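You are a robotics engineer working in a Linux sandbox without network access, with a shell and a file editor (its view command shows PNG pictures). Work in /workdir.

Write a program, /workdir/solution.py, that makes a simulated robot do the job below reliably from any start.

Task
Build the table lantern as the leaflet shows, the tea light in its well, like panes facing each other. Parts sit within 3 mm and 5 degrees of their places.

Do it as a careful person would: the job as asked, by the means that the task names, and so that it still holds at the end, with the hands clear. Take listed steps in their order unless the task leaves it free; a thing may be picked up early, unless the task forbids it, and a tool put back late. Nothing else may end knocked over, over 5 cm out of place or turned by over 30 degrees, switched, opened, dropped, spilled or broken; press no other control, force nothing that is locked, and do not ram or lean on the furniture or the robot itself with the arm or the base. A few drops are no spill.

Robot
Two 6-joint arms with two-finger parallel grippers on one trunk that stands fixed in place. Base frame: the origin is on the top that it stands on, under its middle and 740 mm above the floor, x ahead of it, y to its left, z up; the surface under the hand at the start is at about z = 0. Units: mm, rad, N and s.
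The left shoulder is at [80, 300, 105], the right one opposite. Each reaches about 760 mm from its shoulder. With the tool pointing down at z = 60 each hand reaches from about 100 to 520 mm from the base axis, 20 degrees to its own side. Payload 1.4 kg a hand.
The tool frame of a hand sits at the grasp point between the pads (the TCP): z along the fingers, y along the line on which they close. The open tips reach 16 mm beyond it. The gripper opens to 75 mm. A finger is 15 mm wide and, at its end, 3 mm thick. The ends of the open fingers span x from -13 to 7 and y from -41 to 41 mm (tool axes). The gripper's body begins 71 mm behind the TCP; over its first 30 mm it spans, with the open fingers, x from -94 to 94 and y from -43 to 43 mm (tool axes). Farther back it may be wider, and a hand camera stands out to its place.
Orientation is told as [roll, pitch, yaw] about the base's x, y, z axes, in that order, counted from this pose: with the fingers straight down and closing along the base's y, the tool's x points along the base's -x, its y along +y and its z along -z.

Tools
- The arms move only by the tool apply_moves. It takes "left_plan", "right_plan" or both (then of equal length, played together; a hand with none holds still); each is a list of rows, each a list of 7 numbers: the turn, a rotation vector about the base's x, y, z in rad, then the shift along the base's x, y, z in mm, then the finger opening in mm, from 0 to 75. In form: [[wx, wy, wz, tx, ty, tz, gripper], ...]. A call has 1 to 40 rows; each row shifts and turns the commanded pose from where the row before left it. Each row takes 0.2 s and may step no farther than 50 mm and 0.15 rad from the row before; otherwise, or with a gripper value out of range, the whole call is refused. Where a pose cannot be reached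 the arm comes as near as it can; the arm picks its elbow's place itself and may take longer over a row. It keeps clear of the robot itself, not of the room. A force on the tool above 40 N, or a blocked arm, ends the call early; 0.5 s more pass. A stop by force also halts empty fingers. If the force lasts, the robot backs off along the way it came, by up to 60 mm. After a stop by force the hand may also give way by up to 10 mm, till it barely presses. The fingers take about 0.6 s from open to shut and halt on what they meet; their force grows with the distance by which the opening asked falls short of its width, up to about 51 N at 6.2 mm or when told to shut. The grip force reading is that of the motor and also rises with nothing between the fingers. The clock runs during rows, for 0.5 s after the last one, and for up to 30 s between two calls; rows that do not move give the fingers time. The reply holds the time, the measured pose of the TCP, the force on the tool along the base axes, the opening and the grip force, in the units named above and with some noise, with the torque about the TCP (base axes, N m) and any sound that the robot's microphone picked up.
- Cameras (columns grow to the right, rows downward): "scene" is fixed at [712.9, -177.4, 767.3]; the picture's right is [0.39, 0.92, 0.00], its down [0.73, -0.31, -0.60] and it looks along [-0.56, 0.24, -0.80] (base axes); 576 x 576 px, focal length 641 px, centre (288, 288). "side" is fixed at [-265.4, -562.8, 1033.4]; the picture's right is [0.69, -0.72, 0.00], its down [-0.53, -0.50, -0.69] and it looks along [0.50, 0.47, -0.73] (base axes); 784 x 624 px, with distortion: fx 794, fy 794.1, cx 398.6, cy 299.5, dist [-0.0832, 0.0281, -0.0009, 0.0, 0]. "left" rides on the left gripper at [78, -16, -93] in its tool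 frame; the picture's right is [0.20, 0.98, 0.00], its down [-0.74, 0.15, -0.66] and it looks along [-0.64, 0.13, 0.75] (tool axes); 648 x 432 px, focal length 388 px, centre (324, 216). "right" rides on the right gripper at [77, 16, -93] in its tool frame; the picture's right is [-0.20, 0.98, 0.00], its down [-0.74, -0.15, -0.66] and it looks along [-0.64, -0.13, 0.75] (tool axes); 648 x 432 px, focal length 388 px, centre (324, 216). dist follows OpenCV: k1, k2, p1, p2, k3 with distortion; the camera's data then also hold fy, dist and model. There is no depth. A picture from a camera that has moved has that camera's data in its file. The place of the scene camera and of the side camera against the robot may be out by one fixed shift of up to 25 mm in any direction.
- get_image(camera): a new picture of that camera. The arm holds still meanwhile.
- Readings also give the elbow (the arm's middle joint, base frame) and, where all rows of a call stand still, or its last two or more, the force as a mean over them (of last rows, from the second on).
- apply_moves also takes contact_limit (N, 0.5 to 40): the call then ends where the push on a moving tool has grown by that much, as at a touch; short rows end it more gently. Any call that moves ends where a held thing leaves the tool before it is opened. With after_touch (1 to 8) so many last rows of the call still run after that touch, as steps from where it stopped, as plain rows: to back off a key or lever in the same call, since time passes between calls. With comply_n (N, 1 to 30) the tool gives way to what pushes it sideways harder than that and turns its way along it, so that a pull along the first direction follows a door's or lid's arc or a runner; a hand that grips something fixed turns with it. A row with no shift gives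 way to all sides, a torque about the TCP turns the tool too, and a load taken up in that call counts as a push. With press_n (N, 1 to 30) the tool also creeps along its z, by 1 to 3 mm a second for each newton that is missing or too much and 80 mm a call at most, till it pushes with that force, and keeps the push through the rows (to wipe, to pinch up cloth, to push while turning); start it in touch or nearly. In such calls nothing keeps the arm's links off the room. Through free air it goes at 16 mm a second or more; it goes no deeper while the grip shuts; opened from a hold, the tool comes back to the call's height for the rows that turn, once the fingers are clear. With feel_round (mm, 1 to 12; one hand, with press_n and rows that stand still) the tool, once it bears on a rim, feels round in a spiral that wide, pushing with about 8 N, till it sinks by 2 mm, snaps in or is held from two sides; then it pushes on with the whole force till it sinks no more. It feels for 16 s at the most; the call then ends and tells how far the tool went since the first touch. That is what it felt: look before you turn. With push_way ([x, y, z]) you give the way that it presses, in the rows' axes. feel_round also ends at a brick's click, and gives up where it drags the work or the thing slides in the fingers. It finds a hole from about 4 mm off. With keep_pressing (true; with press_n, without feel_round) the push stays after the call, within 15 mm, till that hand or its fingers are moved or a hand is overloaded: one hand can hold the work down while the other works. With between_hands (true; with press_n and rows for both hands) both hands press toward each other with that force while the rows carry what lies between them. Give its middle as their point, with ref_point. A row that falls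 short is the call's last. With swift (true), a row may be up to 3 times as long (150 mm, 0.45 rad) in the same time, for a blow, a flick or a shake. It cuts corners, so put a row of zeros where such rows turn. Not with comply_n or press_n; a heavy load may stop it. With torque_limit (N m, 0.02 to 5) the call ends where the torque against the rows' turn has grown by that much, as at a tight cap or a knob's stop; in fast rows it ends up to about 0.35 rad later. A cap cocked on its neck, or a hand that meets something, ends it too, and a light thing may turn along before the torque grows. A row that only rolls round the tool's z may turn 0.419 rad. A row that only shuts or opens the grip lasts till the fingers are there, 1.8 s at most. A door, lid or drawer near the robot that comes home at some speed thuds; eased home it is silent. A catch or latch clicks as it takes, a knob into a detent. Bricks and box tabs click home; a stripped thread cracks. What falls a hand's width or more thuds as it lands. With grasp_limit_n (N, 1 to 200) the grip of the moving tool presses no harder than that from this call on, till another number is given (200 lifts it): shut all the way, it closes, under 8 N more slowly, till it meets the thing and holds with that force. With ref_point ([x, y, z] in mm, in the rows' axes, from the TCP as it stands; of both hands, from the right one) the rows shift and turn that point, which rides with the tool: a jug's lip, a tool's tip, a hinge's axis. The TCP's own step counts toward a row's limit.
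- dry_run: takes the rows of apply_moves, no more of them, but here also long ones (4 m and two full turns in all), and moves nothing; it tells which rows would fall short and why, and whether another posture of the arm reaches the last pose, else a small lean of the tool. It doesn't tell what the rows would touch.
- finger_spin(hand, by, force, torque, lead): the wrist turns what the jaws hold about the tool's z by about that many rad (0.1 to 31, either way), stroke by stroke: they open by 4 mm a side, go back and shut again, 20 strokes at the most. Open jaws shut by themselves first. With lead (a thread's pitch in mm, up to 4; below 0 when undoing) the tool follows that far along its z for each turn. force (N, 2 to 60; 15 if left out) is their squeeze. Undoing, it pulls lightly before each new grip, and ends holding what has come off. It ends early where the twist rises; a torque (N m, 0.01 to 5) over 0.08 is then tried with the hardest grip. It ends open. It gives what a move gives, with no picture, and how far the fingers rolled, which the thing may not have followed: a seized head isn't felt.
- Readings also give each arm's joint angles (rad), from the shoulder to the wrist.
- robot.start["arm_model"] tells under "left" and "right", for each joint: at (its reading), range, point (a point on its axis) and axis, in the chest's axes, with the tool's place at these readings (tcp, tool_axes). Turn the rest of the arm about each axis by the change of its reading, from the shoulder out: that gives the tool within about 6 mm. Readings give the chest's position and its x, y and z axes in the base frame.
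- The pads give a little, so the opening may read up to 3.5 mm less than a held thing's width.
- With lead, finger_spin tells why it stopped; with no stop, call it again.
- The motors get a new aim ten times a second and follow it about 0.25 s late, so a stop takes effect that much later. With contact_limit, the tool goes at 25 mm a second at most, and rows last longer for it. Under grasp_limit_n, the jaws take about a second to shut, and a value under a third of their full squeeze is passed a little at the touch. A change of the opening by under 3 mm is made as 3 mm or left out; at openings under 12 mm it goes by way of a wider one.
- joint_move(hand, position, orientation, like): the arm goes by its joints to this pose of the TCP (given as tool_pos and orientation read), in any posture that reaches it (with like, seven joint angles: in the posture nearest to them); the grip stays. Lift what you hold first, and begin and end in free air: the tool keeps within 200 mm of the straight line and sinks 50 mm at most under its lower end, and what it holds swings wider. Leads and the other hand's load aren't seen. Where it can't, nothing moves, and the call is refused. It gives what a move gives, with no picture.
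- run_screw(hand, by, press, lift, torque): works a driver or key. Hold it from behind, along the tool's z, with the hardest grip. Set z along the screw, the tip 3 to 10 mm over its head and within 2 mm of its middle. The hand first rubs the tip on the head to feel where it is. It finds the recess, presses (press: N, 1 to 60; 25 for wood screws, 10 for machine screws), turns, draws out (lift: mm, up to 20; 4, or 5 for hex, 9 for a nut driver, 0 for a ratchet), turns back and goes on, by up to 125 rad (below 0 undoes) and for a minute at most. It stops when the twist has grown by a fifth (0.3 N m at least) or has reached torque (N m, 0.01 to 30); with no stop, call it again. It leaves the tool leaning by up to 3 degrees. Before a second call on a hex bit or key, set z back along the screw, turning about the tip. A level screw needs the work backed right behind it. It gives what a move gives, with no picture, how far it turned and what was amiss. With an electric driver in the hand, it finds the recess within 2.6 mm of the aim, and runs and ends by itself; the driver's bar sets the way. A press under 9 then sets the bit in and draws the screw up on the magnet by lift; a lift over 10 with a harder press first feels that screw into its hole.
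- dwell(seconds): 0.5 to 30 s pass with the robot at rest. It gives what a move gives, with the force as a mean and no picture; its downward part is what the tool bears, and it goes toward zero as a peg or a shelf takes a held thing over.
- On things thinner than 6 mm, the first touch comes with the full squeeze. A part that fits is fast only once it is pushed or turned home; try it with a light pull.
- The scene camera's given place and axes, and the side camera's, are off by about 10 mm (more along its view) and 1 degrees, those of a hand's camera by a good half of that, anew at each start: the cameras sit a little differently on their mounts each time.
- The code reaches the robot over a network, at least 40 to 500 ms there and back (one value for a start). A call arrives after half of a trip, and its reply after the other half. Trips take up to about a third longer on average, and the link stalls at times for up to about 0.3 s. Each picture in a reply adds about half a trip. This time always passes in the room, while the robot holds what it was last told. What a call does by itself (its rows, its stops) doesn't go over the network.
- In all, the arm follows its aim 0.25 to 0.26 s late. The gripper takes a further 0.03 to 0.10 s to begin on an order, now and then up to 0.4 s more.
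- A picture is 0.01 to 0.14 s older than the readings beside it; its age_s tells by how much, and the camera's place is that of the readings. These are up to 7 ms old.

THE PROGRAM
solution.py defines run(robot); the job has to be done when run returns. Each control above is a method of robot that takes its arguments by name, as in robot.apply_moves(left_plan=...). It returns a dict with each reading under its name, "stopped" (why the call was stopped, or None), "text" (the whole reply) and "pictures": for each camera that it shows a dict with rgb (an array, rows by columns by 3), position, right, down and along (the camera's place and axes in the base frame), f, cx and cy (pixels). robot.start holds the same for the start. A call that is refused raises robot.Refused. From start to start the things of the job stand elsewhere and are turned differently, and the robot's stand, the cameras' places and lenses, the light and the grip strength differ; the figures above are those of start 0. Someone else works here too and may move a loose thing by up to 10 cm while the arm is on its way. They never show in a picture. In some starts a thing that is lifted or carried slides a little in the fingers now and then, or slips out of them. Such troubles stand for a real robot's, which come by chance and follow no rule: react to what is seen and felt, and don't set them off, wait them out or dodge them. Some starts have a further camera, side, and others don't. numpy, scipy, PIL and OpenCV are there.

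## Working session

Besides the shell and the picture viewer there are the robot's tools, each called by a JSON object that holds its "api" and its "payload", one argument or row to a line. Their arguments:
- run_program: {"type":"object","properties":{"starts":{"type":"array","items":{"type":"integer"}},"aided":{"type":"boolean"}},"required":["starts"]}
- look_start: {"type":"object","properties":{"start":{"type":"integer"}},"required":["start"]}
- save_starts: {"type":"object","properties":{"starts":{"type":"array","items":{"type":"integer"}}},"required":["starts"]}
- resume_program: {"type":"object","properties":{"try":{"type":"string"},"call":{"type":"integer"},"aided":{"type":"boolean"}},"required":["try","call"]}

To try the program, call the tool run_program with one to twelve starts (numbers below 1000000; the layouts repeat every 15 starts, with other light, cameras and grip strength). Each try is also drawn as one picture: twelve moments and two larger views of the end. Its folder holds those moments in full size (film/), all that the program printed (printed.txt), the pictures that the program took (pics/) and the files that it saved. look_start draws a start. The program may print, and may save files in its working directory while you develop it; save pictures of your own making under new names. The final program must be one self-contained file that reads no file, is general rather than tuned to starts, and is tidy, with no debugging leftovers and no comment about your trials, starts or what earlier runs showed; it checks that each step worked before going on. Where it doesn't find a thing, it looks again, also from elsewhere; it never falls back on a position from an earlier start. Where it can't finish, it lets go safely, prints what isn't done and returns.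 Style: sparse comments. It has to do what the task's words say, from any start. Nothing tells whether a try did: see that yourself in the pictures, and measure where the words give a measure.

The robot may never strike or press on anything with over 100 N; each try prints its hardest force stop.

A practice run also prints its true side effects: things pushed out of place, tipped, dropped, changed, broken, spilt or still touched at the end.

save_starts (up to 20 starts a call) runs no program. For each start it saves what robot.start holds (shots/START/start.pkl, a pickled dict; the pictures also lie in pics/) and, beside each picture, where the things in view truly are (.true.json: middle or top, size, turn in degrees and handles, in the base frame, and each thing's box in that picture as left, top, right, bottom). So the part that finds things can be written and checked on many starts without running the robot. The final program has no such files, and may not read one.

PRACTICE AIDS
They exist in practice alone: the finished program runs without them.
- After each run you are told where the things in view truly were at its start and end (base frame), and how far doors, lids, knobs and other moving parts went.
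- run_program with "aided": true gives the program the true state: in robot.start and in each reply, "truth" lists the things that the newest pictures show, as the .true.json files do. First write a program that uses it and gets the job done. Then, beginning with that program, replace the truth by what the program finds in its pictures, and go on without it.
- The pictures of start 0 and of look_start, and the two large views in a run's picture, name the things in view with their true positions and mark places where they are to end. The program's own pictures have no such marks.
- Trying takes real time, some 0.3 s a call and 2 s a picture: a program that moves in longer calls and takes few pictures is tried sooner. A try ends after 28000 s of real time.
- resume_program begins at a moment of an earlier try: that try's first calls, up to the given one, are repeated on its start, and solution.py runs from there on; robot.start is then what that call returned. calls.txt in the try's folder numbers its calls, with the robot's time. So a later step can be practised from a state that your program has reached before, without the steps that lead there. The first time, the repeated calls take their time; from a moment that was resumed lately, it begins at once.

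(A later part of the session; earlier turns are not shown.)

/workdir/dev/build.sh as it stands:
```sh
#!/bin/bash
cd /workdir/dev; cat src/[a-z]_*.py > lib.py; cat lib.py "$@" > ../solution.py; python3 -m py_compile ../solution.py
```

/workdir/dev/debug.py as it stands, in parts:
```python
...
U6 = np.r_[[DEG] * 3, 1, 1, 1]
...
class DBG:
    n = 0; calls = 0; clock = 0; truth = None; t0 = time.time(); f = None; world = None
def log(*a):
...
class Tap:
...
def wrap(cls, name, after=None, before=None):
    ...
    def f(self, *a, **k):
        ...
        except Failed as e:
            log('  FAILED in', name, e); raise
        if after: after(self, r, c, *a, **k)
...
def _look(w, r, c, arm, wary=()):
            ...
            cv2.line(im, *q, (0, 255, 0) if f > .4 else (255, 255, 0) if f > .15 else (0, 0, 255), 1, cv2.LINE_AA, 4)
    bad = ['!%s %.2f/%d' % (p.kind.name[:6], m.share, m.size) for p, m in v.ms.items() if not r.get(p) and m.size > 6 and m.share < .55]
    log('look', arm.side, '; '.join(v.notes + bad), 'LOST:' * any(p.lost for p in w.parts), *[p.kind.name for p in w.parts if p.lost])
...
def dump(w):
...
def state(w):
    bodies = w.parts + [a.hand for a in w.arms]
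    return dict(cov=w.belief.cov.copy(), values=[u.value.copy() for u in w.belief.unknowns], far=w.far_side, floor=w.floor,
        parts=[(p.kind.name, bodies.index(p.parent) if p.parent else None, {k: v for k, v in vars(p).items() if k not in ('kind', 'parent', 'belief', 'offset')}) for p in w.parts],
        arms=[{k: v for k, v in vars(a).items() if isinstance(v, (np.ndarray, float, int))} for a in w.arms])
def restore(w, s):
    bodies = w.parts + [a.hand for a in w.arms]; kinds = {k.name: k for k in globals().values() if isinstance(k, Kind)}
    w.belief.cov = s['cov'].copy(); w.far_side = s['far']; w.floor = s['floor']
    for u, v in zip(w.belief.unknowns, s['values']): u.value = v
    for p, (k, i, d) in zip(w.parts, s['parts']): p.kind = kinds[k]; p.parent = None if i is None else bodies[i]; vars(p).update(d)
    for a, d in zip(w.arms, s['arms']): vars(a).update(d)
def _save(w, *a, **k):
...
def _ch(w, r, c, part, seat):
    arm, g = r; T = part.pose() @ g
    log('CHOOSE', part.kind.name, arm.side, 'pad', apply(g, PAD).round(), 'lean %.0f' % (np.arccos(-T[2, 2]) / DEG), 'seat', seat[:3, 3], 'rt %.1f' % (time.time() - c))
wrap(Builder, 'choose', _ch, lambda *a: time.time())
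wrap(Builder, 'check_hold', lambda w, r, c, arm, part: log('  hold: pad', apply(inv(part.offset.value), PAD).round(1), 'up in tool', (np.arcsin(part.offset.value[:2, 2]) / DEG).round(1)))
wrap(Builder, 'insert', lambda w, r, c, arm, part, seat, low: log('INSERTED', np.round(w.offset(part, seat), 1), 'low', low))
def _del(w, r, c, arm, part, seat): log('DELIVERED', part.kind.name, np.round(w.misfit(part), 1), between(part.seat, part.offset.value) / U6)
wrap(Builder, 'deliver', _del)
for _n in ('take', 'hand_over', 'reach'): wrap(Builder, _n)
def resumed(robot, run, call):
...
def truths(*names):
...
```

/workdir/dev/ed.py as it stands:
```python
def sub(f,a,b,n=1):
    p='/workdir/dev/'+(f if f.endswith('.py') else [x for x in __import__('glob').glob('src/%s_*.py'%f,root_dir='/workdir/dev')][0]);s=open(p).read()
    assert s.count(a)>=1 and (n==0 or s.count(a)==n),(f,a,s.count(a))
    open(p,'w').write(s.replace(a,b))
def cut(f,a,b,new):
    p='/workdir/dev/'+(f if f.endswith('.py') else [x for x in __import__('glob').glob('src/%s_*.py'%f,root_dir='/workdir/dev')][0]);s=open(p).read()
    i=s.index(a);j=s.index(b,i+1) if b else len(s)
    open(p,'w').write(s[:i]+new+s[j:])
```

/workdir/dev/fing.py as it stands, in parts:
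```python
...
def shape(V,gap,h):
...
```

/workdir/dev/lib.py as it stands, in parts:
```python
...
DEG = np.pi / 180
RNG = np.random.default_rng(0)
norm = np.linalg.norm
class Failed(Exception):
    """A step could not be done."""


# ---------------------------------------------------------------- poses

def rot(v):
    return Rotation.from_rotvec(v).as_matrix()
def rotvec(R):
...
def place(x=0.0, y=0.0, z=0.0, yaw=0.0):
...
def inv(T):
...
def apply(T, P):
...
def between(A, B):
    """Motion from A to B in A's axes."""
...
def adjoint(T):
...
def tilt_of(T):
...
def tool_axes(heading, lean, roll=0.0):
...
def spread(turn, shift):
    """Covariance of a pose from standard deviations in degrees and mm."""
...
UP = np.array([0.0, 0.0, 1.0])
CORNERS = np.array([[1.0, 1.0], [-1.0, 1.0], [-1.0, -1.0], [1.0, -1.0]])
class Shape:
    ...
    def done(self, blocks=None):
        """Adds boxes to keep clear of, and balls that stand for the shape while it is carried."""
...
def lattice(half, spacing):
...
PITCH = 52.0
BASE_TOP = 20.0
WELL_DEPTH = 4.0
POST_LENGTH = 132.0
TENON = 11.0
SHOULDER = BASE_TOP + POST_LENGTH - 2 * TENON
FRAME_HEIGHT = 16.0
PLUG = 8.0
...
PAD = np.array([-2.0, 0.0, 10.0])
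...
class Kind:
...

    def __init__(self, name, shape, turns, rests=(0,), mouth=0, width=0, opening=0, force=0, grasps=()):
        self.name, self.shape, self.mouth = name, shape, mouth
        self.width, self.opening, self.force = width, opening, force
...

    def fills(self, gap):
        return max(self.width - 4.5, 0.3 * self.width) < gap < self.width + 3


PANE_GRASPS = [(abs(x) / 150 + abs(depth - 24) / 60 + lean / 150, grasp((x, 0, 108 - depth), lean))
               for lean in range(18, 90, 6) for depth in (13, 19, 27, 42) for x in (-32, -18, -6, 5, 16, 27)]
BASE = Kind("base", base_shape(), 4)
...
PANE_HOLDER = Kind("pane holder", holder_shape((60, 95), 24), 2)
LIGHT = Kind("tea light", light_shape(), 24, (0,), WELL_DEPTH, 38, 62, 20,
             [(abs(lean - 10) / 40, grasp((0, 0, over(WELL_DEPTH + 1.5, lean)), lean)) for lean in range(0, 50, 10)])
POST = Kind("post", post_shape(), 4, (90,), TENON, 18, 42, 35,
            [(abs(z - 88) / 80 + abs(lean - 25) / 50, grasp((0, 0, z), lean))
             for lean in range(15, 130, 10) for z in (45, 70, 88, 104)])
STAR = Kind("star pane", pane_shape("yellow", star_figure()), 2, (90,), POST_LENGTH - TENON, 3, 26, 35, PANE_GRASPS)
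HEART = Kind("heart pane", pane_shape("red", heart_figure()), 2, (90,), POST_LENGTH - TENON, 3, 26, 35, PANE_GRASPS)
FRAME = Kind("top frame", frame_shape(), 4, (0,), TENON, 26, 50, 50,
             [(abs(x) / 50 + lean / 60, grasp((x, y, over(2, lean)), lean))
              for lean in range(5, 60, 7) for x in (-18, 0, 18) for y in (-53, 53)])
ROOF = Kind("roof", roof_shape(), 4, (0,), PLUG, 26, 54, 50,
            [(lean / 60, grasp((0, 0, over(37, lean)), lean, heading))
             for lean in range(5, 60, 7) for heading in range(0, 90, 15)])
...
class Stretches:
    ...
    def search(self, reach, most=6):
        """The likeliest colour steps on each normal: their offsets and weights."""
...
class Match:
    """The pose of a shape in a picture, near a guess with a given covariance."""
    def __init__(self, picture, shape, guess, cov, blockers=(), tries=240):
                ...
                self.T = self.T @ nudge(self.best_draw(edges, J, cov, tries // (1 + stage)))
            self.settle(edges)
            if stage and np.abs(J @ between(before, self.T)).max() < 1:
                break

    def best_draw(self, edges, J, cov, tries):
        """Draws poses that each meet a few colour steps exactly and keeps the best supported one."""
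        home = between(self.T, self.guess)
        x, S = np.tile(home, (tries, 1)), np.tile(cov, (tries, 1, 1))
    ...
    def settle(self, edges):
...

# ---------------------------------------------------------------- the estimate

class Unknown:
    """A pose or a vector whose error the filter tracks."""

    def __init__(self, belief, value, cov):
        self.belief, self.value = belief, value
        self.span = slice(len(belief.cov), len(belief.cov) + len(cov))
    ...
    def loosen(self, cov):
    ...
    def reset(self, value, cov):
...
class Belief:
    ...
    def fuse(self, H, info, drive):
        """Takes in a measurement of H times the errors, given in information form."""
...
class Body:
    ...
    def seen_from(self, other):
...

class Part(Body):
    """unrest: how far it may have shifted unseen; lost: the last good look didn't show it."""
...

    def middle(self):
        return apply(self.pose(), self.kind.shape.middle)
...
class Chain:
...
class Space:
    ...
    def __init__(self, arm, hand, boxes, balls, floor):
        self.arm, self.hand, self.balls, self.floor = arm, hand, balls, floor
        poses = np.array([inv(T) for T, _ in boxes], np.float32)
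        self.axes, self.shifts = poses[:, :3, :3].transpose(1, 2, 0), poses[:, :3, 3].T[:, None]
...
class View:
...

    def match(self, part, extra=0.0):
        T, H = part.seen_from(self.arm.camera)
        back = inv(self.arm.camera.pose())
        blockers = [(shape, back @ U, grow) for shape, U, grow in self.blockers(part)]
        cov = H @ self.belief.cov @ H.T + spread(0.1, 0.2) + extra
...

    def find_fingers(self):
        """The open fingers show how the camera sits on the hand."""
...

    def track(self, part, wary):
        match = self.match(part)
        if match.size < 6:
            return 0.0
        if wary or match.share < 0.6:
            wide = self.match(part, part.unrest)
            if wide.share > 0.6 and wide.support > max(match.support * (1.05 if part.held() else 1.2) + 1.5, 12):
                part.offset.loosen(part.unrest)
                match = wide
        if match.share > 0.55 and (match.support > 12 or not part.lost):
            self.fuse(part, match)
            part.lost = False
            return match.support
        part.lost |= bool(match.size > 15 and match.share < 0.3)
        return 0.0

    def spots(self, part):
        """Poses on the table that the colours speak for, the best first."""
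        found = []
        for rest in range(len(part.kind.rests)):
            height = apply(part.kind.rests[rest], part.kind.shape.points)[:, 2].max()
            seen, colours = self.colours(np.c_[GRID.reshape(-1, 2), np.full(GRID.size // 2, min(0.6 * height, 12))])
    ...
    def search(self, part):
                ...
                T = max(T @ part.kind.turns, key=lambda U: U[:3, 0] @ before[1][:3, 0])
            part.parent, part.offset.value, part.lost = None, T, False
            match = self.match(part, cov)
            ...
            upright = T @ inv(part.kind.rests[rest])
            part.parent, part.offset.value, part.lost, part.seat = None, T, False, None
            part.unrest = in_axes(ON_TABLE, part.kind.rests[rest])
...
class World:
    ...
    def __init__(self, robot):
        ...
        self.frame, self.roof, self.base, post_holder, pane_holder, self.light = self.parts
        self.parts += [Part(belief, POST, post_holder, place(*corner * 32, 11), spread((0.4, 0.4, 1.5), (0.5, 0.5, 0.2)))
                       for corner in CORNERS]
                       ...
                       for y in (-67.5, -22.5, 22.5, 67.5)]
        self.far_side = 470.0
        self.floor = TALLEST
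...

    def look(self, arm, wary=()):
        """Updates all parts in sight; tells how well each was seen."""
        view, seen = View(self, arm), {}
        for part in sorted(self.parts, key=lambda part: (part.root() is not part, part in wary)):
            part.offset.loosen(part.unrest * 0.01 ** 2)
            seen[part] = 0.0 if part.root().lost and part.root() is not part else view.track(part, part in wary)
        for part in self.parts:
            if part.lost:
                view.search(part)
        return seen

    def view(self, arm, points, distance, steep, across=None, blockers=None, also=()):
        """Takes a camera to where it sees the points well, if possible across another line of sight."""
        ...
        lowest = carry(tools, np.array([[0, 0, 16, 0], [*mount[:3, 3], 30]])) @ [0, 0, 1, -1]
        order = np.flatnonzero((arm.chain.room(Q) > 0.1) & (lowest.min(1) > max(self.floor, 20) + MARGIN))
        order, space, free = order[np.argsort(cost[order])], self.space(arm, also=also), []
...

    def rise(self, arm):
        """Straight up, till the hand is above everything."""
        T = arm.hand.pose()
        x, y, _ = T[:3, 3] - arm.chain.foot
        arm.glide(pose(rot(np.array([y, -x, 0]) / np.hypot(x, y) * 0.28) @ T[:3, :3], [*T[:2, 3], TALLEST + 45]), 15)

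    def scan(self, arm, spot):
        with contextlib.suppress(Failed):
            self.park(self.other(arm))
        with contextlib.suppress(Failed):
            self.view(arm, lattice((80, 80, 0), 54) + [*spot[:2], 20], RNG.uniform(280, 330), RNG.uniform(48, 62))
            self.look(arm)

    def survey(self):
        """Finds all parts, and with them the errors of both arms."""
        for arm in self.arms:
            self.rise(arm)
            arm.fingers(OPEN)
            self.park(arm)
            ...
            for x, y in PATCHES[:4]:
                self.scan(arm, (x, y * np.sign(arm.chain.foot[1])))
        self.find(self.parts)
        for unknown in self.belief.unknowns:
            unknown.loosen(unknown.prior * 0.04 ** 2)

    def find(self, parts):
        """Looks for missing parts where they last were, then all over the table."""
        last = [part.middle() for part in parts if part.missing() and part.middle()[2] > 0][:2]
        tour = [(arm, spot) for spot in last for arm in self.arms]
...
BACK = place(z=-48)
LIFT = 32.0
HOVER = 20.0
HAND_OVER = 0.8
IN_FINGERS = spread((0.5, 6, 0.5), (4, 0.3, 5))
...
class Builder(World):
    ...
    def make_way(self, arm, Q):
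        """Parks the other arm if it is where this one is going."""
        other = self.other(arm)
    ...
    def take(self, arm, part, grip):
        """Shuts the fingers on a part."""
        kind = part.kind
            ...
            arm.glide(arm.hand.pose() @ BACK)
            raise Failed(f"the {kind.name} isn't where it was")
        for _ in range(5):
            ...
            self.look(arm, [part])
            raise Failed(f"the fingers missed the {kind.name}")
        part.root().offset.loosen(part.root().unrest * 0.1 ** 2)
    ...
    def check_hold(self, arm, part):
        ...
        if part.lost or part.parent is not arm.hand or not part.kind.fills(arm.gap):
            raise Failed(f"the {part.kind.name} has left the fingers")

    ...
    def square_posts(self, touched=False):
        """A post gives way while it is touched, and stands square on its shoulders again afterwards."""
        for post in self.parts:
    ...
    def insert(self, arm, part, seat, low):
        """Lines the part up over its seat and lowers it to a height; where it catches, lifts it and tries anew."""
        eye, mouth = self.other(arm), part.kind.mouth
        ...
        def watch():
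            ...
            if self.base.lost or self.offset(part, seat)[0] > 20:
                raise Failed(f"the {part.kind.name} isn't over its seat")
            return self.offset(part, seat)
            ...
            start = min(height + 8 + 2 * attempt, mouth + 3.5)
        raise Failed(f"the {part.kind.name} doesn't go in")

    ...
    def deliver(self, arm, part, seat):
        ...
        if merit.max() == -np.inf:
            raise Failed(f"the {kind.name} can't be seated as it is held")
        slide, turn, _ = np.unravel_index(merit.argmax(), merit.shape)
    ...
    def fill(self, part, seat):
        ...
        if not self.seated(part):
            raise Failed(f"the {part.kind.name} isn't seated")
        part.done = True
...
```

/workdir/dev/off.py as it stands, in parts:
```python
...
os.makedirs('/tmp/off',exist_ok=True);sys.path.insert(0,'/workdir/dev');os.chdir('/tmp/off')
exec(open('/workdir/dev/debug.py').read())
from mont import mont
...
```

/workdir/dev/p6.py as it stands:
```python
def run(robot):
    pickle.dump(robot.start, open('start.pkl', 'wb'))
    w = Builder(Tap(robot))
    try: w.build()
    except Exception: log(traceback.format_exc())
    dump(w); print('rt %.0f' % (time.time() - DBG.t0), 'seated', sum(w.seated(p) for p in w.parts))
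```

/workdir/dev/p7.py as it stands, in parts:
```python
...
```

```bash
cd /workdir/dev && cp -r src /tmp/src_before_seat && cat > src/j_build.py <<'E'
# ---------------------------------------------------------------- planning holds

BACK = place(z=-48)
LIFT = 32.0
HOVER = 20.0
HAND_OVER = 0.8
SLIDES = (0, 5, 10, 16, 24, 34)


def apart(first, second):
    return (cdist(first[:, :3], second[:, :3]) - first[:, 3:] - second[:, 3]).min()


class Planner(World):
    def merits(self, arm, part, T, grasps, height, lows=(0,)):
        """For each lowest height, turn and grasp: how well the arm holds the part from there up, above pose T."""
        tools = T @ part.kind.turns[:, None] @ grasps
        merit = np.full((len(lows), *tools.shape[:2]), -np.inf)
        space = self.space(arm, part.kind.opening, but=part, alone=True)
        space.hand = np.vstack([space.hand, arm.gripper(part.kind.width)])
        for k, low in enumerate(lows):
            stages = [place(z=z) @ tools for z in (low, (low + height) / 2, height)]
            Q = arm.solve(np.array(stages + [stages[0] @ BACK]))
            room = np.minimum(arm.chain.room(Q).min(0), 0.3)
            ease = -0.06 / np.maximum(room, 1e-3) - low / 15
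            for index in zip(*np.nonzero((room > 0.01) & (merit.max(0) < ease - 0.25))):
                clear = space.clearance(Q[:, *index], fingers=9).min()
                if clear > 4:
                    merit[k, *index] = ease[index] - 4 / (min(clear, 20) - 3)
        return merit

    def seat_merits(self, arm, part, seat, grasps):
        """Where a post is in the fingers' way, a pane may slide down the last of its grooves by itself."""
        lows = SLIDES if seat.mouth > SLIDES[-1] else (0,)
        return self.merits(arm, part, seat.pose(), grasps, seat.mouth + HOVER, lows)

    def choose(self, part, seat):
        """The arm and the grasp to take a part with."""
        kind, plans = part.kind, []
        for arm in self.arms:
            merit = self.merits(arm, part, part.pose(), kind.grasps, max(LIFT, part.seat.way_out(part)))[0] - kind.costs
            usable = np.isfinite(merit.max(0))
            if usable.any():
                holds = kind.turns[merit.argmax(0)] @ kind.grasps
                plans.append((*self.plan(arm, part, holds[usable], merit.max(0)[usable], seat)[:2], arm))
        merit, grip, arm = max(plans, key=lambda plan: plan[0], default=(-np.inf, None, None))
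        if merit == -np.inf:
            raise Failed(f"no hold takes the {kind.name} to its seat")
        return arm, grip

    def plan(self, arm, part, holds, merits, seat):
        """The best way to the seat from one of the holds: its merit, the hold, and the hand-over if it takes one."""
        kind, taker = part.kind, self.other(arm)
        direct = merits + self.seat_merits(arm, part, seat, holds).max((0, 1))
        if direct.max() < merits.max() - HAND_OVER - 0.5:
            onward = self.seat_merits(taker, part, seat, kind.grasps).max((0, 1)) - kind.costs - HAND_OVER
            grips = [(onward[g], turn @ kind.grasps[g]) for g in np.argsort(-onward)[:70] for turn in kind.turns]
            giving = carry(holds, arm.gripper(kind.opening))
            pairs = []
            for merit, grip in grips:
                taking = carry(grip, taker.gripper(kind.opening))
                for h in np.flatnonzero(merits + merit > direct.max()):
                    if (gap := apart(giving[h], taking)) > 8:
                        pairs.append((merits[h] + merit - 6 / min(gap, 25), holds[h], grip))
            for merit, hold, grip in sorted(pairs, key=lambda pair: -pair[0])[:60:3]:
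                if merit > direct.max() and (q := self.meeting(arm, part, hold, grip)) is not None:
                    return merit, hold, (q, grip)
        return direct.max(), holds[direct.argmax()], None

    def meeting(self, giver, part, hold, grip):
        """Joint angles at which to offer a part to the other hand, or None."""
        kind, taker, count = part.kind, self.other(giver), 6000
        axes = tool_axes(*RNG.uniform([-2.5, 0, -1.5], [2.5, 1.5, 1.5], (count, 3)).T)
        tools = pose(axes, RNG.uniform([170, -100, 150], [400, 100, 320], (count, 3)))
        Q = [arm.solve(np.array([T, T @ BACK])) for arm, T in ((giver, tools), (taker, tools @ inv(hold) @ grip))]
        room = np.minimum(giver.chain.room(Q[0]), taker.chain.room(Q[1])).min(0)
        spaces = [self.space(arm, kind.opening, but=part, alone=True) for arm in (giver, taker)]
        spaces[0].hand = np.vstack([spaces[0].hand, carry(inv(hold), kind.shape.balls)])
        for k in np.argsort(-room)[:min(60, (room > 0.12).sum())]:
            links = [self.balls(space.arm, q[:, k], space.hand[:2]) for space, q in zip(spaces, Q)]
            if min(apart(*links), *(space.clearance(q[:, k]).min() for space, q in zip(spaces, Q))) > MARGIN + 5:
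                return Q[0][0, k]
        return None


E
cat > src/k_build.py <<'E'
# ---------------------------------------------------------------- building

IN_FINGERS = spread((0.5, 6, 0.5), (4, 0.3, 5))
PADS_KNOW = np.linalg.inv(spread((0.5, 90, 0.5), (100, 0.3, 100)))
IN_SEAT = spread((2.5, 2.5, 1.5), (3, 3, 4))
IN_SOCKET = spread((0.08, 0.08, 1.2), (0.2, 0.2, 0.2))
TRIES = 7
STEPS = [(LIGHT, WELL_DEPTH, [place(z=BASE_TOP - WELL_DEPTH)]),
         (POST, TENON, [place(*corner * PITCH, BASE_TOP - TENON) for corner in CORNERS]),
         (STAR, POST_LENGTH - TENON, [place(0, y, BASE_TOP) for y in (-PITCH, PITCH)]),
         (HEART, POST_LENGTH - TENON, [place(x, 0, BASE_TOP, np.pi / 2) for x in (-PITCH, PITCH)]),
         (FRAME, TENON, [place(z=SHOULDER)]),
         (ROOF, PLUG, [place(z=SHOULDER + FRAME_HEIGHT - PLUG)])]


class Builder(Planner):
    def holder(self, part):
        return next((arm for arm in self.arms if part.parent is arm.hand), None)

    def make_way(self, arm, Q):
        """Parks the other arm if it is where this one is going."""
        other = self.other(arm)
        if apart(self.balls(arm, Q, self.hand(arm)), self.balls(other, other.q, self.hand(other))) < 2 * MARGIN:
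            self.park(other)

    def reach(self, arm, target, eyes, watch):
        """Takes the hand to a pose that goes with a part, with a halt on the way to see that nothing has moved."""
        for short in (130, 0):
            goal = target()
            self.space(arm).travel(arm.solve(goal), short)
            for eye in eyes:
                self.look(eye, watch)
            if any(part.missing() for part in watch if part) or norm(between(goal, target())[3:]) > 12:
                raise Failed("something isn't where it was")

    def take(self, arm, part, grip):
        """Shuts the fingers on a part."""
        kind = part.kind
        arm.fingers(kind.opening)
        self.reach(arm, lambda: part.pose() @ grip @ BACK, [arm], [part])
        goal = part.pose() @ grip
        arm.glide(goal @ place(z=-16))
        self.look(arm, [part])
        if part.missing() or norm(between(goal, part.pose() @ grip)[3:]) > 8:
            arm.glide(arm.hand.pose() @ BACK)
            raise Failed(f"the {kind.name} isn't where it was")
        for _ in range(5):
            arm.glide(part.pose() @ grip, 4)
            if (np.abs(between(part.pose() @ grip, arm.hand.pose())[3:]) < (1.2, 0.6, 1)).all():
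                break
        arm.relax()
        arm.fingers(0.0, grasp_limit_n=kind.force)
        if not kind.fills(arm.gap):
            arm.fingers(min(max(kind.opening, arm.gap + 12), OPEN))
            arm.glide(arm.hand.pose() @ BACK)
            self.look(arm, [part])
            raise Failed(f"the fingers missed the {kind.name}")
        part.root().offset.loosen(part.root().unrest * 0.1 ** 2)
        part.move_to(arm.hand)
        part.unrest = in_axes(IN_FINGERS, part.offset.value)
        part.offset.loosen(in_axes(spread((3, 1.5, 3), (1, 2, 1)), part.offset.value))
        # The pads square and centre the part between them.
        held, H = part.seen_from(arm.hand)
        self.belief.fuse(adjoint(held) @ H, PADS_KNOW, -PADS_KNOW @ between(place(), held @ grip))

    def check_hold(self, arm, part):
        if not part.kind.fills(arm.gap):
            raise Failed(f"the {part.kind.name} has left the fingers")
        part.offset.loosen(part.unrest * 0.05 ** 2)
        self.look(arm, [part])
        if part.lost:
            raise Failed(f"the {part.kind.name} has shifted in the fingers")

    def lift(self, arm, part, seat):
        """Draws a part straight out of a seat, if it is in it."""
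        for _ in range(3):
            if seat.offset_of(part)[0] < 40 and seat.way_out(part) > 8:
                arm.glide(place(z=seat.way_out(part)) @ arm.hand.pose(), 5)
                self.check_hold(arm, part)

    def hand_over(self, giver, part, q, grip):
        taker = self.other(giver)
        self.make_way(giver, q)
        self.space(giver).travel(q)
        self.check_hold(giver, part)
        self.take(taker, part, grip)
        giver.fingers(part.kind.opening)
        giver.glide(giver.hand.pose() @ BACK)
        self.check_hold(taker, part)
        return taker

    def square_posts(self, touched=False):
        """A post gives way while it is touched, and stands square on its shoulders again afterwards."""
        for post in self.parts:
            if post.kind is POST and post.done:
                post.offset.reset(post.seat.offset, IN_SOCKET + touched * spread((0.6, 0.6, 1), 0))

    def insert(self, arm, part, seat, low):
        """Lines the part up over its seat and lowers it to a height; where it catches, lifts it and tries anew."""
        eye, mouth = self.other(arm), seat.mouth

        def steer(height, aside):
            arm.glide(place(*aside, height) @ seat.pose() @ inv(part.offset.value), 4)
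            return seat.offset_of(part)

        def watch():
            self.square_posts(seat.offset_of(part)[1] < mouth and part.kind in (STAR, HEART, FRAME))
            self.look(eye, [seat.body, part])
            self.check_hold(arm, part)
            if seat.body and seat.body.lost or seat.offset_of(part)[0] > 20:
                raise Failed(f"the {part.kind.name} isn't over its seat")
            return seat.offset_of(part)

        start = mouth + 3.5
        for attempt in range(8):
            aside = RNG.normal(0, 0.15 * attempt, 2)
            for k in range(8):
                miss, height = steer(start, aside)
                if k in (0, 2):
                    miss, height = watch()
                if k and miss < 0.9 + norm(aside) and abs(height - start) < 2:
                    break
            stalls = 0
            while stalls < 2 and height > (low + 1.5 if low else -0.5):
                step = 5 if height > mouth - 22 else np.clip((height - low) / 2, 5, 18)
                before, height = height, steer(max(height - step, low or -2.0), aside * (height > mouth - 14))[1]
                stalls = stalls + 1 if before - height < 0.7 else 0
            seat.jolt(0.1)
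            arm.unsettle(0.3)
            height = watch()[1]
            if height < low + (max(2.5, 0.3 * mouth) if attempt else 1.8):
                return
            start = min(height + 8 + 2 * attempt, mouth + 3.5)
        raise Failed(f"the {part.kind.name} doesn't go in")

    def release(self, arm, part, seat):
        arm.relax()
        arm.fingers(part.kind.opening)
        self.leave(part, seat)
        arm.glide(arm.hand.pose() @ BACK)
        self.square_posts()

    def leave(self, part, seat):
        """The part is out of the fingers, and sinks into this seat."""
        part.move_to(seat.body)
        part.seat, part.unrest = seat, IN_SEAT
        part.offset.loosen(IN_SEAT * 0.2 ** 2 + spread(0, UP * seat.offset_of(part)[1]))
        part.offset.value[2, 3] = seat.offset[2, 3]
        seat.jolt(0.05)

    def deliver(self, arm, part, seat):
        kind = part.kind
        meeting = self.plan(arm, part, inv(part.offset.value)[None], np.zeros(1), seat)[2]
        if meeting:
            arm = self.hand_over(arm, part, *meeting)
        eye, grip = self.other(arm), inv(part.offset.value)
        merit = self.seat_merits(arm, part, seat, grip)
        if merit.max() == -np.inf:
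            raise BadHold(f"the {kind.name} can't be seated as it is held")
        slide, turn, _ = np.unravel_index(merit.argmax(), merit.shape)
        seat = Seat(seat.body, seat.offset @ kind.turns[turn], seat.mouth)
        stages = [place(z=z) @ seat.pose() for z in (0, seat.mouth, seat.mouth + HOVER)]
        Q = arm.solve(stages @ grip)
        self.make_way(arm, Q)
        self.reach(arm, lambda: place(z=seat.mouth + HOVER) @ seat.pose() @ inv(part.offset.value),
                   [eye, arm], [seat.body, part])
        foot = apply(stages[1], lattice(kind.shape.points.max(0) * [1, 1, 0] + [0, 0, 6], 25) + UP * 7)
        blockers = self.blockers(part) + arm_blockers(arm, Q[1], arm.gap)
        eye.fingers(OPEN)
        self.view(eye, foot, 200, 30, (stages[1] - arm.camera.pose())[:3, 3], blockers,
                  [self.balls(arm, Q, self.hand(arm)) + [0, 0, 0, 10]])
        for camera in (eye, arm):
            self.look(camera, [seat.body, part])
        self.insert(arm, part, seat, SLIDES[slide])
        self.release(arm, part, seat)
        for camera in (arm, eye):
            self.look(camera, [part])

    def seated(self, part):
        """Whether the part sits in its place in the lantern; in doubt, it is looked at from elsewhere."""
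        for arm in self.arms:
            if part.seat.body is not self.base or not part.missing() and part.seat.holds(part):
                break
            part.offset.loosen(IN_SEAT * 0.3 ** 2)
            self.scan(arm, part.middle(), [part])
        return part.seat.body is self.base and not part.missing() and part.seat.holds(part)

    def fill(self, part, seat):
        """Takes a part from wherever it is to its seat."""
        self.find([part, self.base])
        if not part.held():
            if self.seated(part):
                return
            arm, grip = self.choose(part, seat)
            tool = part.pose() @ grip
            self.make_way(arm, arm.solve(np.array([tool, place(z=part.seat.way_out(part) + 60) @ tool])))
            self.take(arm, part, grip)
        for through in (part.seat, seat):
            self.lift(self.holder(part), part, through)
        try:
            if not part.kind.is_firm(inv(part.offset.value)):
                raise BadHold(f"the {part.kind.name} hangs by its edge")
            self.deliver(self.holder(part), part, seat)
        except BadHold:
            self.deliver(self.holder(part), part, part.seat)
            raise
        if not self.seated(part):
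            raise Failed(f"the {part.kind.name} isn't seated")

    def recover(self, part, seat):
        """A part that has left the fingers is looked for below where it was."""
        arm = self.holder(part)
        if arm:
            with contextlib.suppress(Failed):
                arm.relax()
            if not part.kind.fills(arm.gap):
                below = min(part.seat, seat, key=lambda seat: norm((seat.pose() - part.pose())[:2, 3]))
                if norm((below.pose() - part.pose())[:2, 3]) > 15:
                    below = Seat(None, place(*part.middle()[:2]), 0)
                self.leave(part, below)
                part.lost = True
                with contextlib.suppress(Failed):
                    arm.fingers(part.kind.opening)
                    arm.glide(arm.hand.pose() @ BACK)

    def pair_up(self):
        """Each part with its seat, in the leaflet's order: near parts first, into the far seats."""
        for kind, mouth, offsets in STEPS:
            parts = [part for part in self.parts if part.kind is kind]
            foot = min((arm.chain.foot for arm in self.arms), key=lambda foot: norm(foot - parts[0].middle()))
            seats = [Seat(self.base, offset, mouth) for offset in offsets]
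            yield from zip(sorted(parts, key=lambda part: norm(part.middle() - foot)),
                           sorted(seats, key=lambda seat: -norm(seat.pose()[:3, 3] - foot)))

    def build(self):
        self.survey()
        jobs, failures = dict(self.pair_up()), []
        while part := next((part for part in jobs if not part.done), None):
            try:
                self.fill(part, jobs[part])
                part.done = True
                self.square_posts()
            except Failed:
                self.recover(part, jobs[part])
                failures.append(part)
                if failures.count(part) == TRIES:
                    raise

    def finish(self):
        """Puts down what is still held, takes both hands away and tells what isn't done."""
        for part in self.parts:
            if arm := self.holder(part):
                with contextlib.suppress(Failed):
                    self.deliver(arm, part, part.seat)
        for arm in self.arms * 2:
            with contextlib.suppress(Failed):
                self.park(arm)
        left = [part.kind.name for part in self.parts if part.kind.width and not part.done]
        print("Not in place: " + ", ".join(left) if left else "The lantern is built.")


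E
cat > t1.py <<'E'
from ed import *
sub('a','''    """A step could not be done."""
''','''    """A step could not be done."""


class BadHold(Failed):
    """The part has to be put down and taken anew."""
''')
sub('c','rests=(0,), mouth=0, width','rests=(0,), width')
sub('c','self.name, self.shape, self.mouth = name, shape, mouth','self.name, self.shape = name, shape')
sub('c','(0,), WELL_DEPTH, 38','(0,), 38');sub('c','(90,), TENON, 18','(90,), 18');sub('c','(90,), POST_LENGTH - TENON, 3','(90,), 3',2)
sub('c','(0,), TENON, 26','(0,), 26');sub('c','(0,), PLUG, 26','(0,), 26')
sub('c','''< gap < self.width + 3
''','''< gap < self.width + 3

    def is_firm(self, hold):
        return apply(hold, PAD)[2] < self.shape.points[:, 2].max() - 4
''')
cut('e','class Part(Body)','    def middle','''class Seat:
    """A place for a part on a body, or on the table if None; mouth: how high above it the part is free."""

    def __init__(self, body, offset, mouth):
        self.body, self.offset, self.mouth = body, offset, mouth

    def pose(self):
        return self.body.pose() @ self.offset if self.body else self.offset

    def jolt(self, share):
        if self.body:
            self.body.offset.loosen(self.body.unrest * share ** 2)

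    def turned_like(self, part):
        return max(self.pose() @ part.kind.turns, key=lambda T: (T * part.pose())[:3, :3].sum())

    def offset_of(self, part):
        """How far the foot of a part is beside its way in, and how high above the seat."""
        points, T, U = part.kind.shape.points, part.pose(), self.turned_like(part)
        foot = np.zeros((1, 3)) if part.kind is LIGHT else points[points[:, 2] < 1]
        return norm((apply(T, foot) - apply(U, foot))[:, :2], axis=1).max(), (T - U)[2, 3]

    def way_out(self, part):
        return max(self.mouth + HOVER, LIFT) - self.offset_of(part)[1]

    def holds(self, part):
        D, middle = inv(self.turned_like(part)) @ part.pose(), part.kind.shape.middle
        angle = tilt_of(D) if part.kind is LIGHT else norm(rotvec(D[:3, :3]))
        return norm(apply(D, middle) - middle) < 2.5 and angle < 4 * DEG


class Part(Body):
    """unrest: how far it may have shifted unseen; lost: the last good look didn't show it; seat: its last place."""

    def __init__(self, belief, kind, seat=Seat(None, place(z=-500), 0), cov=spread(1, 1)):
        super().__init__(belief, seat.body, seat.offset, cov)
        self.kind, self.seat, self.unrest, self.lost = kind, seat, 2 * cov, seat.body is None
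        self.done, self.misses, self.votes = False, 0, 0.0

''')
sub('j','LIFT = 32.0\nHOVER = 20.0\n','')
sub('e','the estimate\n\n','the estimate\n\nLIFT = 32.0\nHOVER = 20.0\n\n\n')
sub('d','''            self.settle(edges)
            if stage and np.abs(J @ between(before, self.T)).max() < 1:
                break
''','''            self.settle(edges)
            if stage and np.abs(J @ between(before, self.T)).max() < 1:
                break

    def score(self):
        return self.support - 0.35 * self.size
''')
sub('h','''    def match(self, part, extra=0.0):
        T, H = part.seen_from(self.arm.camera)
        back = inv(self.arm.camera.pose())
''','''    def match(self, part, extra=0.0, lower=0.0):
        back, H = inv(self.arm.camera.pose()), part.seen_from(self.arm.camera)[1]
        T = back @ place(z=-lower) @ part.pose()
''')
cut('h','    def track','    def spots','''    def track(self, part, wary):
        match = self.match(part)
        if match.size < 6:
            return
        if wary or match.share < 0.6:
            slides = (0, 9, 18, 27) if part.held() else (0,)
            wide = max((self.match(part, part.unrest, lower) for lower in slides), key=Match.score)
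            if wide.share > 0.6 and wide.support > 12 and wide.score() > match.score() + 1.5 + match.support * (
                    0.03 if part.held() else 0.15):
                jump = between(part.seen_from(self.arm.camera)[0], wide.T)
                part.offset.loosen(part.unrest + np.outer(jump, jump))
                match = wide
        if match.share > 0.55 and (match.support > 12 or not part.lost):
            self.fuse(part, match)
            part.lost, part.misses = False, 0
        elif match.size > 15 and match.share < 0.3:
            part.misses += 1
            if not part.done or part.misses > 6:
                part.lost, part.done = True, False

''')
sub('h','part.parent, part.offset.value, part.lost, part.seat = None, T, False, None','part.parent, part.offset.value, part.lost = None, T, False')
sub('h','''            self.fuse(part, match)


''','''            self.fuse(part, match)
            part.seat = Seat(None, level, 0)


''')
cut('i','        self.parts += [Part(belief, POST','        self.far_side = 470','''        posts = [Part(belief, POST, Seat(post_holder, place(*corner * 32, 11), TENON),
                      spread((0.4, 0.4, 1.5), (0.5, 0.5, 0.2))) for corner in CORNERS]
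        self.panes = [Part(belief, STAR, Seat(pane_holder, place(0, y, 10), 14),
                           spread((2.5, 0.3, 0.7), (1, 0.6, 0.2))) for y in (-67.5, -22.5, 22.5, 67.5)]
        self.parts += posts + self.panes
''')
cut('i','    def look','    def view','''    def look(self, arm, wary=()):
        """Updates all parts in sight; the wary ones may well have shifted."""
        view = View(self, arm)
        for part in sorted(self.parts, key=lambda part: (part.root() is not part, part in wary)):
            part.offset.loosen(part.unrest * 0.01 ** 2)
            if part.root() is part or not part.root().lost:
                view.track(part, part in wary)
        for part in self.parts:
            if part.lost and not part.held():
                view.search(part)

''')
sub('i','max(self.floor, 20) + MARGIN','max(self.floor, 45) + MARGIN')
cut('i','    def rise','    def survey','''    def rise(self, arm):
        """Straight up, till the hand is above everything."""
        T = arm.hand.pose()
        x, y, _ = T[:3, 3] - arm.chain.foot
        leans = rot(np.outer([0.28, 0.0, 0.5], [y, -x, 0]) / np.hypot(x, y))
        Q = arm.solve(pose(leans @ T[:3, :3], [*T[:2, 3], TALLEST + 45]))
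        if T[2, 3] < TALLEST + 35:
            self.space(arm).travel(Q[np.minimum(arm.chain.room(Q), 0.05).argmax()])

    def scan(self, arm, spot, wary=()):
        with contextlib.suppress(Failed):
            self.park(self.other(arm))
        with contextlib.suppress(Failed):
            self.view(arm, lattice((80, 80, 0), 54) + spot, RNG.uniform(280, 330), RNG.uniform(48, 62))
            arm.fingers(OPEN)
            self.look(arm, wary)

''')
sub('i',"self.scan(arm, (x, y * np.sign(arm.chain.foot[1])))","self.scan(arm, (x, y * np.sign(arm.chain.foot[1]), 20))")
sub('i','''        self.find(self.parts)
''','''        self.find(self.parts)
        for arm in self.arms[::-1] * 2:
            if np.diff(sorted(pane.votes for pane in self.panes))[1] < 12:
                self.scan(arm, self.panes[0].root().middle())
        for pane, kind in zip(sorted(self.panes, key=lambda pane: pane.votes), (HEART, HEART, STAR, STAR)):
            pane.kind, pane.votes = kind, np.inf
''')
cut('i','    def find',None,'''    def find(self, needed):
        """Looks for missing parts where they last were, then all over the table."""
        for part in self.parts:
            for eye in self.arms * 2:
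                if part.lost and part.held() and part.parent is not eye.hand:
                    self.view(eye, part.points(), 260, 30)
                    self.look(eye, [part])
        eyes = [arm for arm in self.arms if all(part.parent is not arm.hand for part in self.parts)]
        last = [part.middle() for part in self.parts if part.lost and part.middle()[2] > 0][:2]
        tour = [(arm, spot) for spot in last for arm in sorted(eyes, key=lambda arm: norm(arm.chain.foot - spot))]
        tour += [(arm, (x, y * np.sign(arm.chain.foot[1]), 20)) for arm in eyes * 2 for x, y in PATCHES]
        for arm, spot in tour:
            if any(part.lost and not part.held() for part in self.parts):
                self.floor = TALLEST
                with contextlib.suppress(Failed):
                    self.rise(arm)
                    self.rise(self.other(arm))
                self.scan(arm, spot)
        self.floor = -50.0
        self.far_side = max(part.points()[:, 0].max() for part in self.parts if part.parent is None) + 15
        for part in needed:
            if part.missing():
                raise Failed(f"can't find the {part.kind.name}")


''')
sub('g','''        self.arm, self.hand, self.balls, self.floor = arm, hand, balls, floor
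''','''        self.arm, self.hand, self.balls = arm, hand, balls
        self.floor = min(floor, (carry(arm.hand.pose(), hand) @ [0, 0, 1, -1]).min() - MARGIN - 5)
''')
sub('debug.py',"not r.get(p) and m.size","hasattr(p, 'kind') and m.size")
sub('debug.py',"np.round(w.offset(part, seat), 1), 'low'","np.round(seat.offset_of(part), 1), 'low'")
sub('debug.py',"np.round(w.misfit(part), 1), between(part.seat, part.offset.value) / U6)","(between(part.seat.turned_like(part), part.pose()) / U6).round(1), 'BACK' * (seat.body is not w.base))")
sub('debug.py',"{k: v for k, v in vars(p).items() if k not in ('kind', 'parent', 'belief', 'offset')}","{k: v if k != 'seat' else (v.body and bodies.index(v.body), v.offset, v.mouth) for k, v in vars(p).items() if k not in ('kind', 'parent', 'belief', 'offset')}")
sub('debug.py',"vars(p).update(d)\n","vars(p).update(d); p.seat = Seat(p.seat[0] and bodies[p.seat[0]], *p.seat[1:])\n")
sub('debug.py',"wrap(Builder, 'choose'","wrap(Planner, 'choose'")
sub('debug.py',"for _n in ('take', 'hand_over', 'reach'): wrap(Builder, _n)","""wrap(Builder, 'fill')
wrap(Builder, 'hand_over', None, lambda w, a, p, q, g: log('HANDOVER', q, apply(g, PAD).round()))
wrap(Builder, 'recover', lambda w, r, c, p, s: log('RECOVER', p.kind.name, 'held' * p.held(), 'lost' * bool(p.lost), truths(p.kind.name[-4:])))""")
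sub('debug.py',"            log('  FAILED in', name, e); raise","            if not hasattr(e, 'told'): e.told = 1; log('  FAILED in', name, e)\n            raise")
open('p6.py','w').write('''def run(robot):
    pickle.dump(robot.start, open('start.pkl', 'wb'))
    w = Builder(Tap(robot))
    for step in (w.build, w.finish):
        try: step()
        except Exception: log(traceback.format_exc()); print(traceback.format_exc().splitlines()[-1])
    dump(w); print('rt %.0f' % (time.time() - DBG.t0))
''')
E
python3 t1.py && ./build.sh debug.py p6.py && python3 -m pyflakes lib.py; cat ../runs/017_start3/printed.txt
```

```text
rt 471 seated 7
python3.13: No module named pyflakes
```

{"api": "run_program", "payload": {
  "starts": [3,1],
  "aided": true
}}

```text
start 3: the program crashed; ended at 58 s after 26 calls; force stops 0; side effects: none; picture: runs/019_start3/film.png
truly, at the start (base frame, mm): lantern base middle [329.0, 26.0, 10.0], turned -87.0 degrees; grooved post middle [356.0, 239.0, 77.0], turned -82.0 degrees; grooved post middle [365.0, 175.0, 77.0], turned -82.0 degrees; grooved post middle [428.0, 184.0, 77.0], turned -82.0 degrees; grooved post middle [419.0, 248.0, 77.0], turned -82.0 degrees; star pane middle [391.0, -113.0, 64.0], turned -1.0 degrees; heart pane middle [390.0, -158.0, 64.0], turned -1.0 degrees; star pane middle [389.0, -203.0, 64.0], turned -1.0 degrees; heart pane middle [388.0, -248.0, 64.0], turned -1.0 degrees; battery tea light middle [161.0, 7.0, 19.0], turned -81.0 degrees; top frame middle [158.0, 144.0, 8.0], turned -99.0 degrees; lantern roof middle [103.0, -115.0, 28.0], turned -98.0 degrees; pane holder middle [390.0, -180.0, 12.0], turned -91.0 degrees; post holder middle [392.0, 212.0, 11.0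], turned -82.0 degrees; leaflet middle [610.0, 102.0, 133.0], turned -92.0 degrees
truly, at the end (base frame, mm): lantern base middle [329.0, 26.0, 10.0], turned -87.0 degrees; grooved post middle [356.0, 239.0, 77.0], turned -82.0 degrees; grooved post middle [365.0, 175.0, 77.0], turned -82.0 degrees; grooved post middle [428.0, 184.0, 77.0], turned -82.0 degrees; grooved post middle [419.0, 248.0, 77.0], turned -82.0 degrees; star pane middle [391.0, -113.0, 64.0], turned -1.0 degrees; heart pane middle [390.0, -158.0, 64.0], turned -1.0 degrees; star pane middle [389.0, -203.0, 64.0], turned -1.0 degrees; heart pane middle [388.0, -248.0, 64.0], turned -1.0 degrees; battery tea light middle [161.0, 7.0, 19.0], turned -81.0 degrees; top frame middle [158.0, 144.0, 8.0], turned -99.0 degrees; lantern roof middle [103.0, -115.0, 28.0], turned -98.0 degrees; post holder middle [392.0, 212.0, 11.0], turned -82.0 degrees; pane holder middle [390.0, -180.0, 12.0], turned -91.0 degrees; leaflet middle [610.0, 102.0, 133.0], turned -92.0 degrees
TypeError: 'Seat' object is not subscriptable
Not in place: top frame, roof, tea light, post, post, post, post, heart pane, star pane, heart pane, star pane
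Traceback (most recent call last):
  File "solution.py", line 1804, in run
    dump(w); print('rt %.0f' % (time.time() - DBG.t0))
    ~~~~^^^
  File "solution.py", line 1763, in dump
    T = p.pose(); H = p.slope(); log('   ', p.kind.name, p.middle().round(1), 'yaw %.1f tilt %.1f' % (yaw_of(T) / DEG, tilt_of(T) / DEG), 'lost' * bool(p.lost), 'votes %d' % p.votes if p.votes else '')
                                                                                                                                                                 ~~~~~~~~~~~^~~~~~~~~
OverflowError: cannot convert float infinity to integer

start 1: the program crashed; ended at 61 s after 28 calls; force stops 0; side effects: none; picture: runs/019_start1/film.png
truly, at the start (base frame, mm): lantern base middle [319.0, 12.0, 10.0], turned -120.0 degrees; grooved post middle [368.0, 243.0, 77.0], turned -96.0 degrees; grooved post middle [362.0, 180.0, 77.0], turned -96.0 degrees; grooved post middle [425.0, 173.0, 77.0], turned -96.0 degrees; grooved post middle [432.0, 237.0, 77.0], turned -96.0 degrees; star pane middle [408.0, -182.0, 64.0], turned 0.0 degrees; heart pane middle [408.0, -227.0, 64.0], turned 0.0 degrees; star pane middle [408.0, -274.0, 64.0], turned 0.0 degrees; heart pane middle [408.0, -316.0, 64.0], turned 0.0 degrees; battery tea light middle [177.0, -3.0, 19.0], turned -111.0 degrees; top frame middle [105.0, 122.0, 8.0], turned -95.0 degrees; lantern roof middle [128.0, -120.0, 28.0], turned -83.0 degrees; pane holder middle [408.0, -250.0, 12.0], turned -90.0 degrees; post holder middle [397.0, 208.0, 11.0], turned -96.0 degrees; leaflet middle [605.0, 2.0, 133.0], turned -92.0 degrees
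truly, at the end (base frame, mm): lantern base middle [319.0, 12.0, 10.0], turned -120.0 degrees; grooved post middle [368.0, 243.0, 77.0], turned -96.0 degrees; grooved post middle [362.0, 180.0, 77.0], turned -96.0 degrees; grooved post middle [425.0, 173.0, 77.0], turned -96.0 degrees; grooved post middle [432.0, 237.0, 77.0], turned -96.0 degrees; star pane middle [408.0, -182.0, 64.0], turned 0.0 degrees; heart pane middle [408.0, -227.0, 64.0], turned 0.0 degrees; star pane middle [408.0, -276.0, 64.0], turned 0.0 degrees; heart pane middle [408.0, -313.0, 64.0], turned 0.0 degrees; battery tea light middle [177.0, -3.0, 19.0], turned -111.0 degrees; top frame middle [105.0, 122.0, 8.0], turned -95.0 degrees; lantern roof middle [128.0, -120.0, 28.0], turned -83.0 degrees; pane holder middle [408.0, -250.0, 12.0], turned -90.0 degrees; post holder middle [397.0, 208.0, 11.0], turned -96.0 degrees
TypeError: 'Seat' object is not subscriptable
Not in place: top frame, roof, tea light, post, post, post, post, heart pane, star pane, heart pane, star pane
Traceback (most recent call last):
  File "solution.py", line 1804, in run
    dump(w); print('rt %.0f' % (time.time() - DBG.t0))
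    ~~~~^^^
  File "solution.py", line 1763, in dump
    T = p.pose(); H = p.slope(); log('   ', p.kind.name, p.middle().round(1), 'yaw %.1f tilt %.1f' % (yaw_of(T) / DEG, tilt_of(T) / DEG), 'lost' * bool(p.lost), 'votes %d' % p.votes if p.votes else '')
                                                                                                                                                                 ~~~~~~~~~~~^~~~~~~~~
OverflowError: cannot convert float infinity to integer
```

```bash
cd /workdir/dev && cat > t1.py <<'E'
from ed import *
sub('debug.py',"'seat', seat[:3, 3]","'seat', seat.offset[:3, 3]")
sub('debug.py',", 'votes %d' % p.votes if p.votes else ''","")
sub('debug.py',"far=w.far_side,","far=w.far_side, jobs=DBG.jobs,")
sub('debug.py',"n = 0; calls","jobs = None; n = 0; calls")
sub('debug.py',"w.far_side = s['far'];","w.far_side = s['far']; DBG.jobs = s['jobs'];")
open('debug.py','a').write('''_pair = Builder.pair_up
def _pair_up(w):
    DBG.jobs = DBG.jobs or [(w.parts.index(p), s.offset, s.mouth) for p, s in _pair(w)]
    return [(w.parts[i], Seat(w.base, T, m)) for i, T, m in DBG.jobs]
Builder.pair_up = _pair_up
def play(w):
    for step in (w.build, w.finish):
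        try: step()
        except Exception: log(traceback.format_exc()); print(traceback.format_exc().splitlines()[-1])
    dump(w); print('rt %.0f' % (time.time() - DBG.t0))
''')
open('p6.py','w').write('''def run(robot):
    pickle.dump(robot.start, open('start.pkl', 'wb'))
    play(Builder(Tap(robot)))
''')
open('res.sh','w').write('''#!/bin/bash
# res.sh run.start call : call+1 must be a look
cd /workdir/dev; printf "def run(robot):\\n    w = resumed(robot, '$1', $2); w.survey = lambda: 0; play(w)\\n" > p7.py; ./build.sh debug.py p7.py
''')
E
python3 t1.py && chmod +x res.sh && ./build.sh debug.py p6.py
```

```text
(no output)
```

{"api": "run_program", "payload": {
  "starts": [3,1],
  "aided": true
}}

```text
start 3: the program ran to its end; ended at 800 s after 619 calls; force stops 0; side effects: none; picture: runs/020_start3/film.png
truly, at the start (base frame, mm): lantern base middle [329.0, 26.0, 10.0], turned -87.0 degrees; grooved post middle [356.0, 239.0, 77.0], turned -82.0 degrees; grooved post middle [365.0, 175.0, 77.0], turned -82.0 degrees; grooved post middle [428.0, 184.0, 77.0], turned -82.0 degrees; grooved post middle [419.0, 248.0, 77.0], turned -82.0 degrees; star pane middle [391.0, -113.0, 64.0], turned -1.0 degrees; heart pane middle [390.0, -158.0, 64.0], turned -1.0 degrees; star pane middle [389.0, -203.0, 64.0], turned -1.0 degrees; heart pane middle [388.0, -248.0, 64.0], turned -1.0 degrees; battery tea light middle [161.0, 7.0, 19.0], turned -81.0 degrees; top frame middle [158.0, 144.0, 8.0], turned -99.0 degrees; lantern roof middle [103.0, -115.0, 28.0], turned -98.0 degrees; pane holder middle [390.0, -180.0, 12.0], turned -91.0 degrees; post holder middle [392.0, 212.0, 11.0], turned -82.0 degrees; leaflet middle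 [610.0, 102.0, 133.0], turned -92.0 degrees
truly, at the end (base frame, mm): lantern base middle [329.0, 26.0, 10.0], turned -87.0 degrees; grooved post middle [383.0, -23.0, 75.0], turned -178.0 degrees; grooved post middle [280.0, -29.0, 75.0], turned -178.0 degrees; grooved post middle [274.0, 76.0, 75.0], turned -87.0 degrees; grooved post middle [378.0, 81.0, 75.0], turned -87.0 degrees; star pane middle [331.0, -26.0, 74.0], turned 3.0 degrees; heart pane middle [278.0, 24.0, 74.0], turned 93.0 degrees; star pane middle [326.0, 78.0, 74.0], turned 3.0 degrees; heart pane middle [381.0, 29.0, 74.0], turned 93.0 degrees; battery tea light middle [330.0, 26.0, 34.0], turned -138.0 degrees; top frame middle [328.0, 26.0, 138.0], turned -177.0 degrees; lantern roof middle [328.0, 25.0, 166.0], turned 3.0 degrees; post holder middle [392.0, 212.0, 11.0], turned -82.0 degrees; pane holder middle [389.0, -180.0, 12.0], turned -91.0 degrees; leaflet middle [610.0, 102.0, 133.0], turned -92.0 degrees
The lantern is built.
rt 1226

start 1: the program ran to its end; ended at 1005 s after 680 calls; force stops 1, the hardest at 53 N; side effects: none; picture: runs/020_start1/film.png
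truly, at the start (base frame, mm): lantern base middle [319.0, 12.0, 10.0], turned -120.0 degrees; grooved post middle [368.0, 243.0, 77.0], turned -96.0 degrees; grooved post middle [362.0, 180.0, 77.0], turned -96.0 degrees; grooved post middle [425.0, 173.0, 77.0], turned -96.0 degrees; grooved post middle [432.0, 237.0, 77.0], turned -96.0 degrees; star pane middle [408.0, -182.0, 64.0], turned 0.0 degrees; heart pane middle [408.0, -227.0, 64.0], turned 0.0 degrees; star pane middle [408.0, -274.0, 64.0], turned 0.0 degrees; heart pane middle [408.0, -316.0, 64.0], turned 0.0 degrees; battery tea light middle [177.0, -3.0, 19.0], turned -111.0 degrees; top frame middle [105.0, 122.0, 8.0], turned -95.0 degrees; lantern roof middle [128.0, -120.0, 28.0], turned -83.0 degrees; pane holder middle [408.0, -250.0, 12.0], turned -90.0 degrees; post holder middle [397.0, 208.0, 11.0], turned -96.0 degrees; leaflet middle [605.0, 2.0, 133.0], turned -92.0 degrees
truly, at the end (base frame, mm): lantern base middle [319.0, 12.0, 10.0], turned -120.0 degrees; grooved post middle [337.0, -59.0, 75.0], turned -120.0 degrees; grooved post middle [390.0, 31.0, 75.0], turned -120.0 degrees; grooved post middle [299.0, 83.0, 75.0], turned -120.0 degrees; grooved post middle [247.0, -7.0, 75.0], turned -120.0 degrees; star pane middle [273.0, 38.0, 74.0], turned 60.0 degrees; heart pane middle [292.0, -34.0, 74.0], turned 150.0 degrees; star pane middle [363.0, -14.0, 74.0], turned 60.0 degrees; heart pane middle [344.0, 57.0, 74.0], turned 150.0 degrees; battery tea light middle [318.0, 12.0, 34.0], turned -132.0 degrees; top frame middle [319.0, 12.0, 138.0], turned -30.0 degrees; lantern roof middle [117.0, -147.0, 28.0], turned -113.0 degrees; pane holder middle [407.0, -250.0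, 12.0], turned -90.0 degrees; post holder middle [396.0, 208.0, 11.0], turned -96.0 degrees
<run_path>.Failed: can't find the roof
Not in place: roof
rt 1453
```

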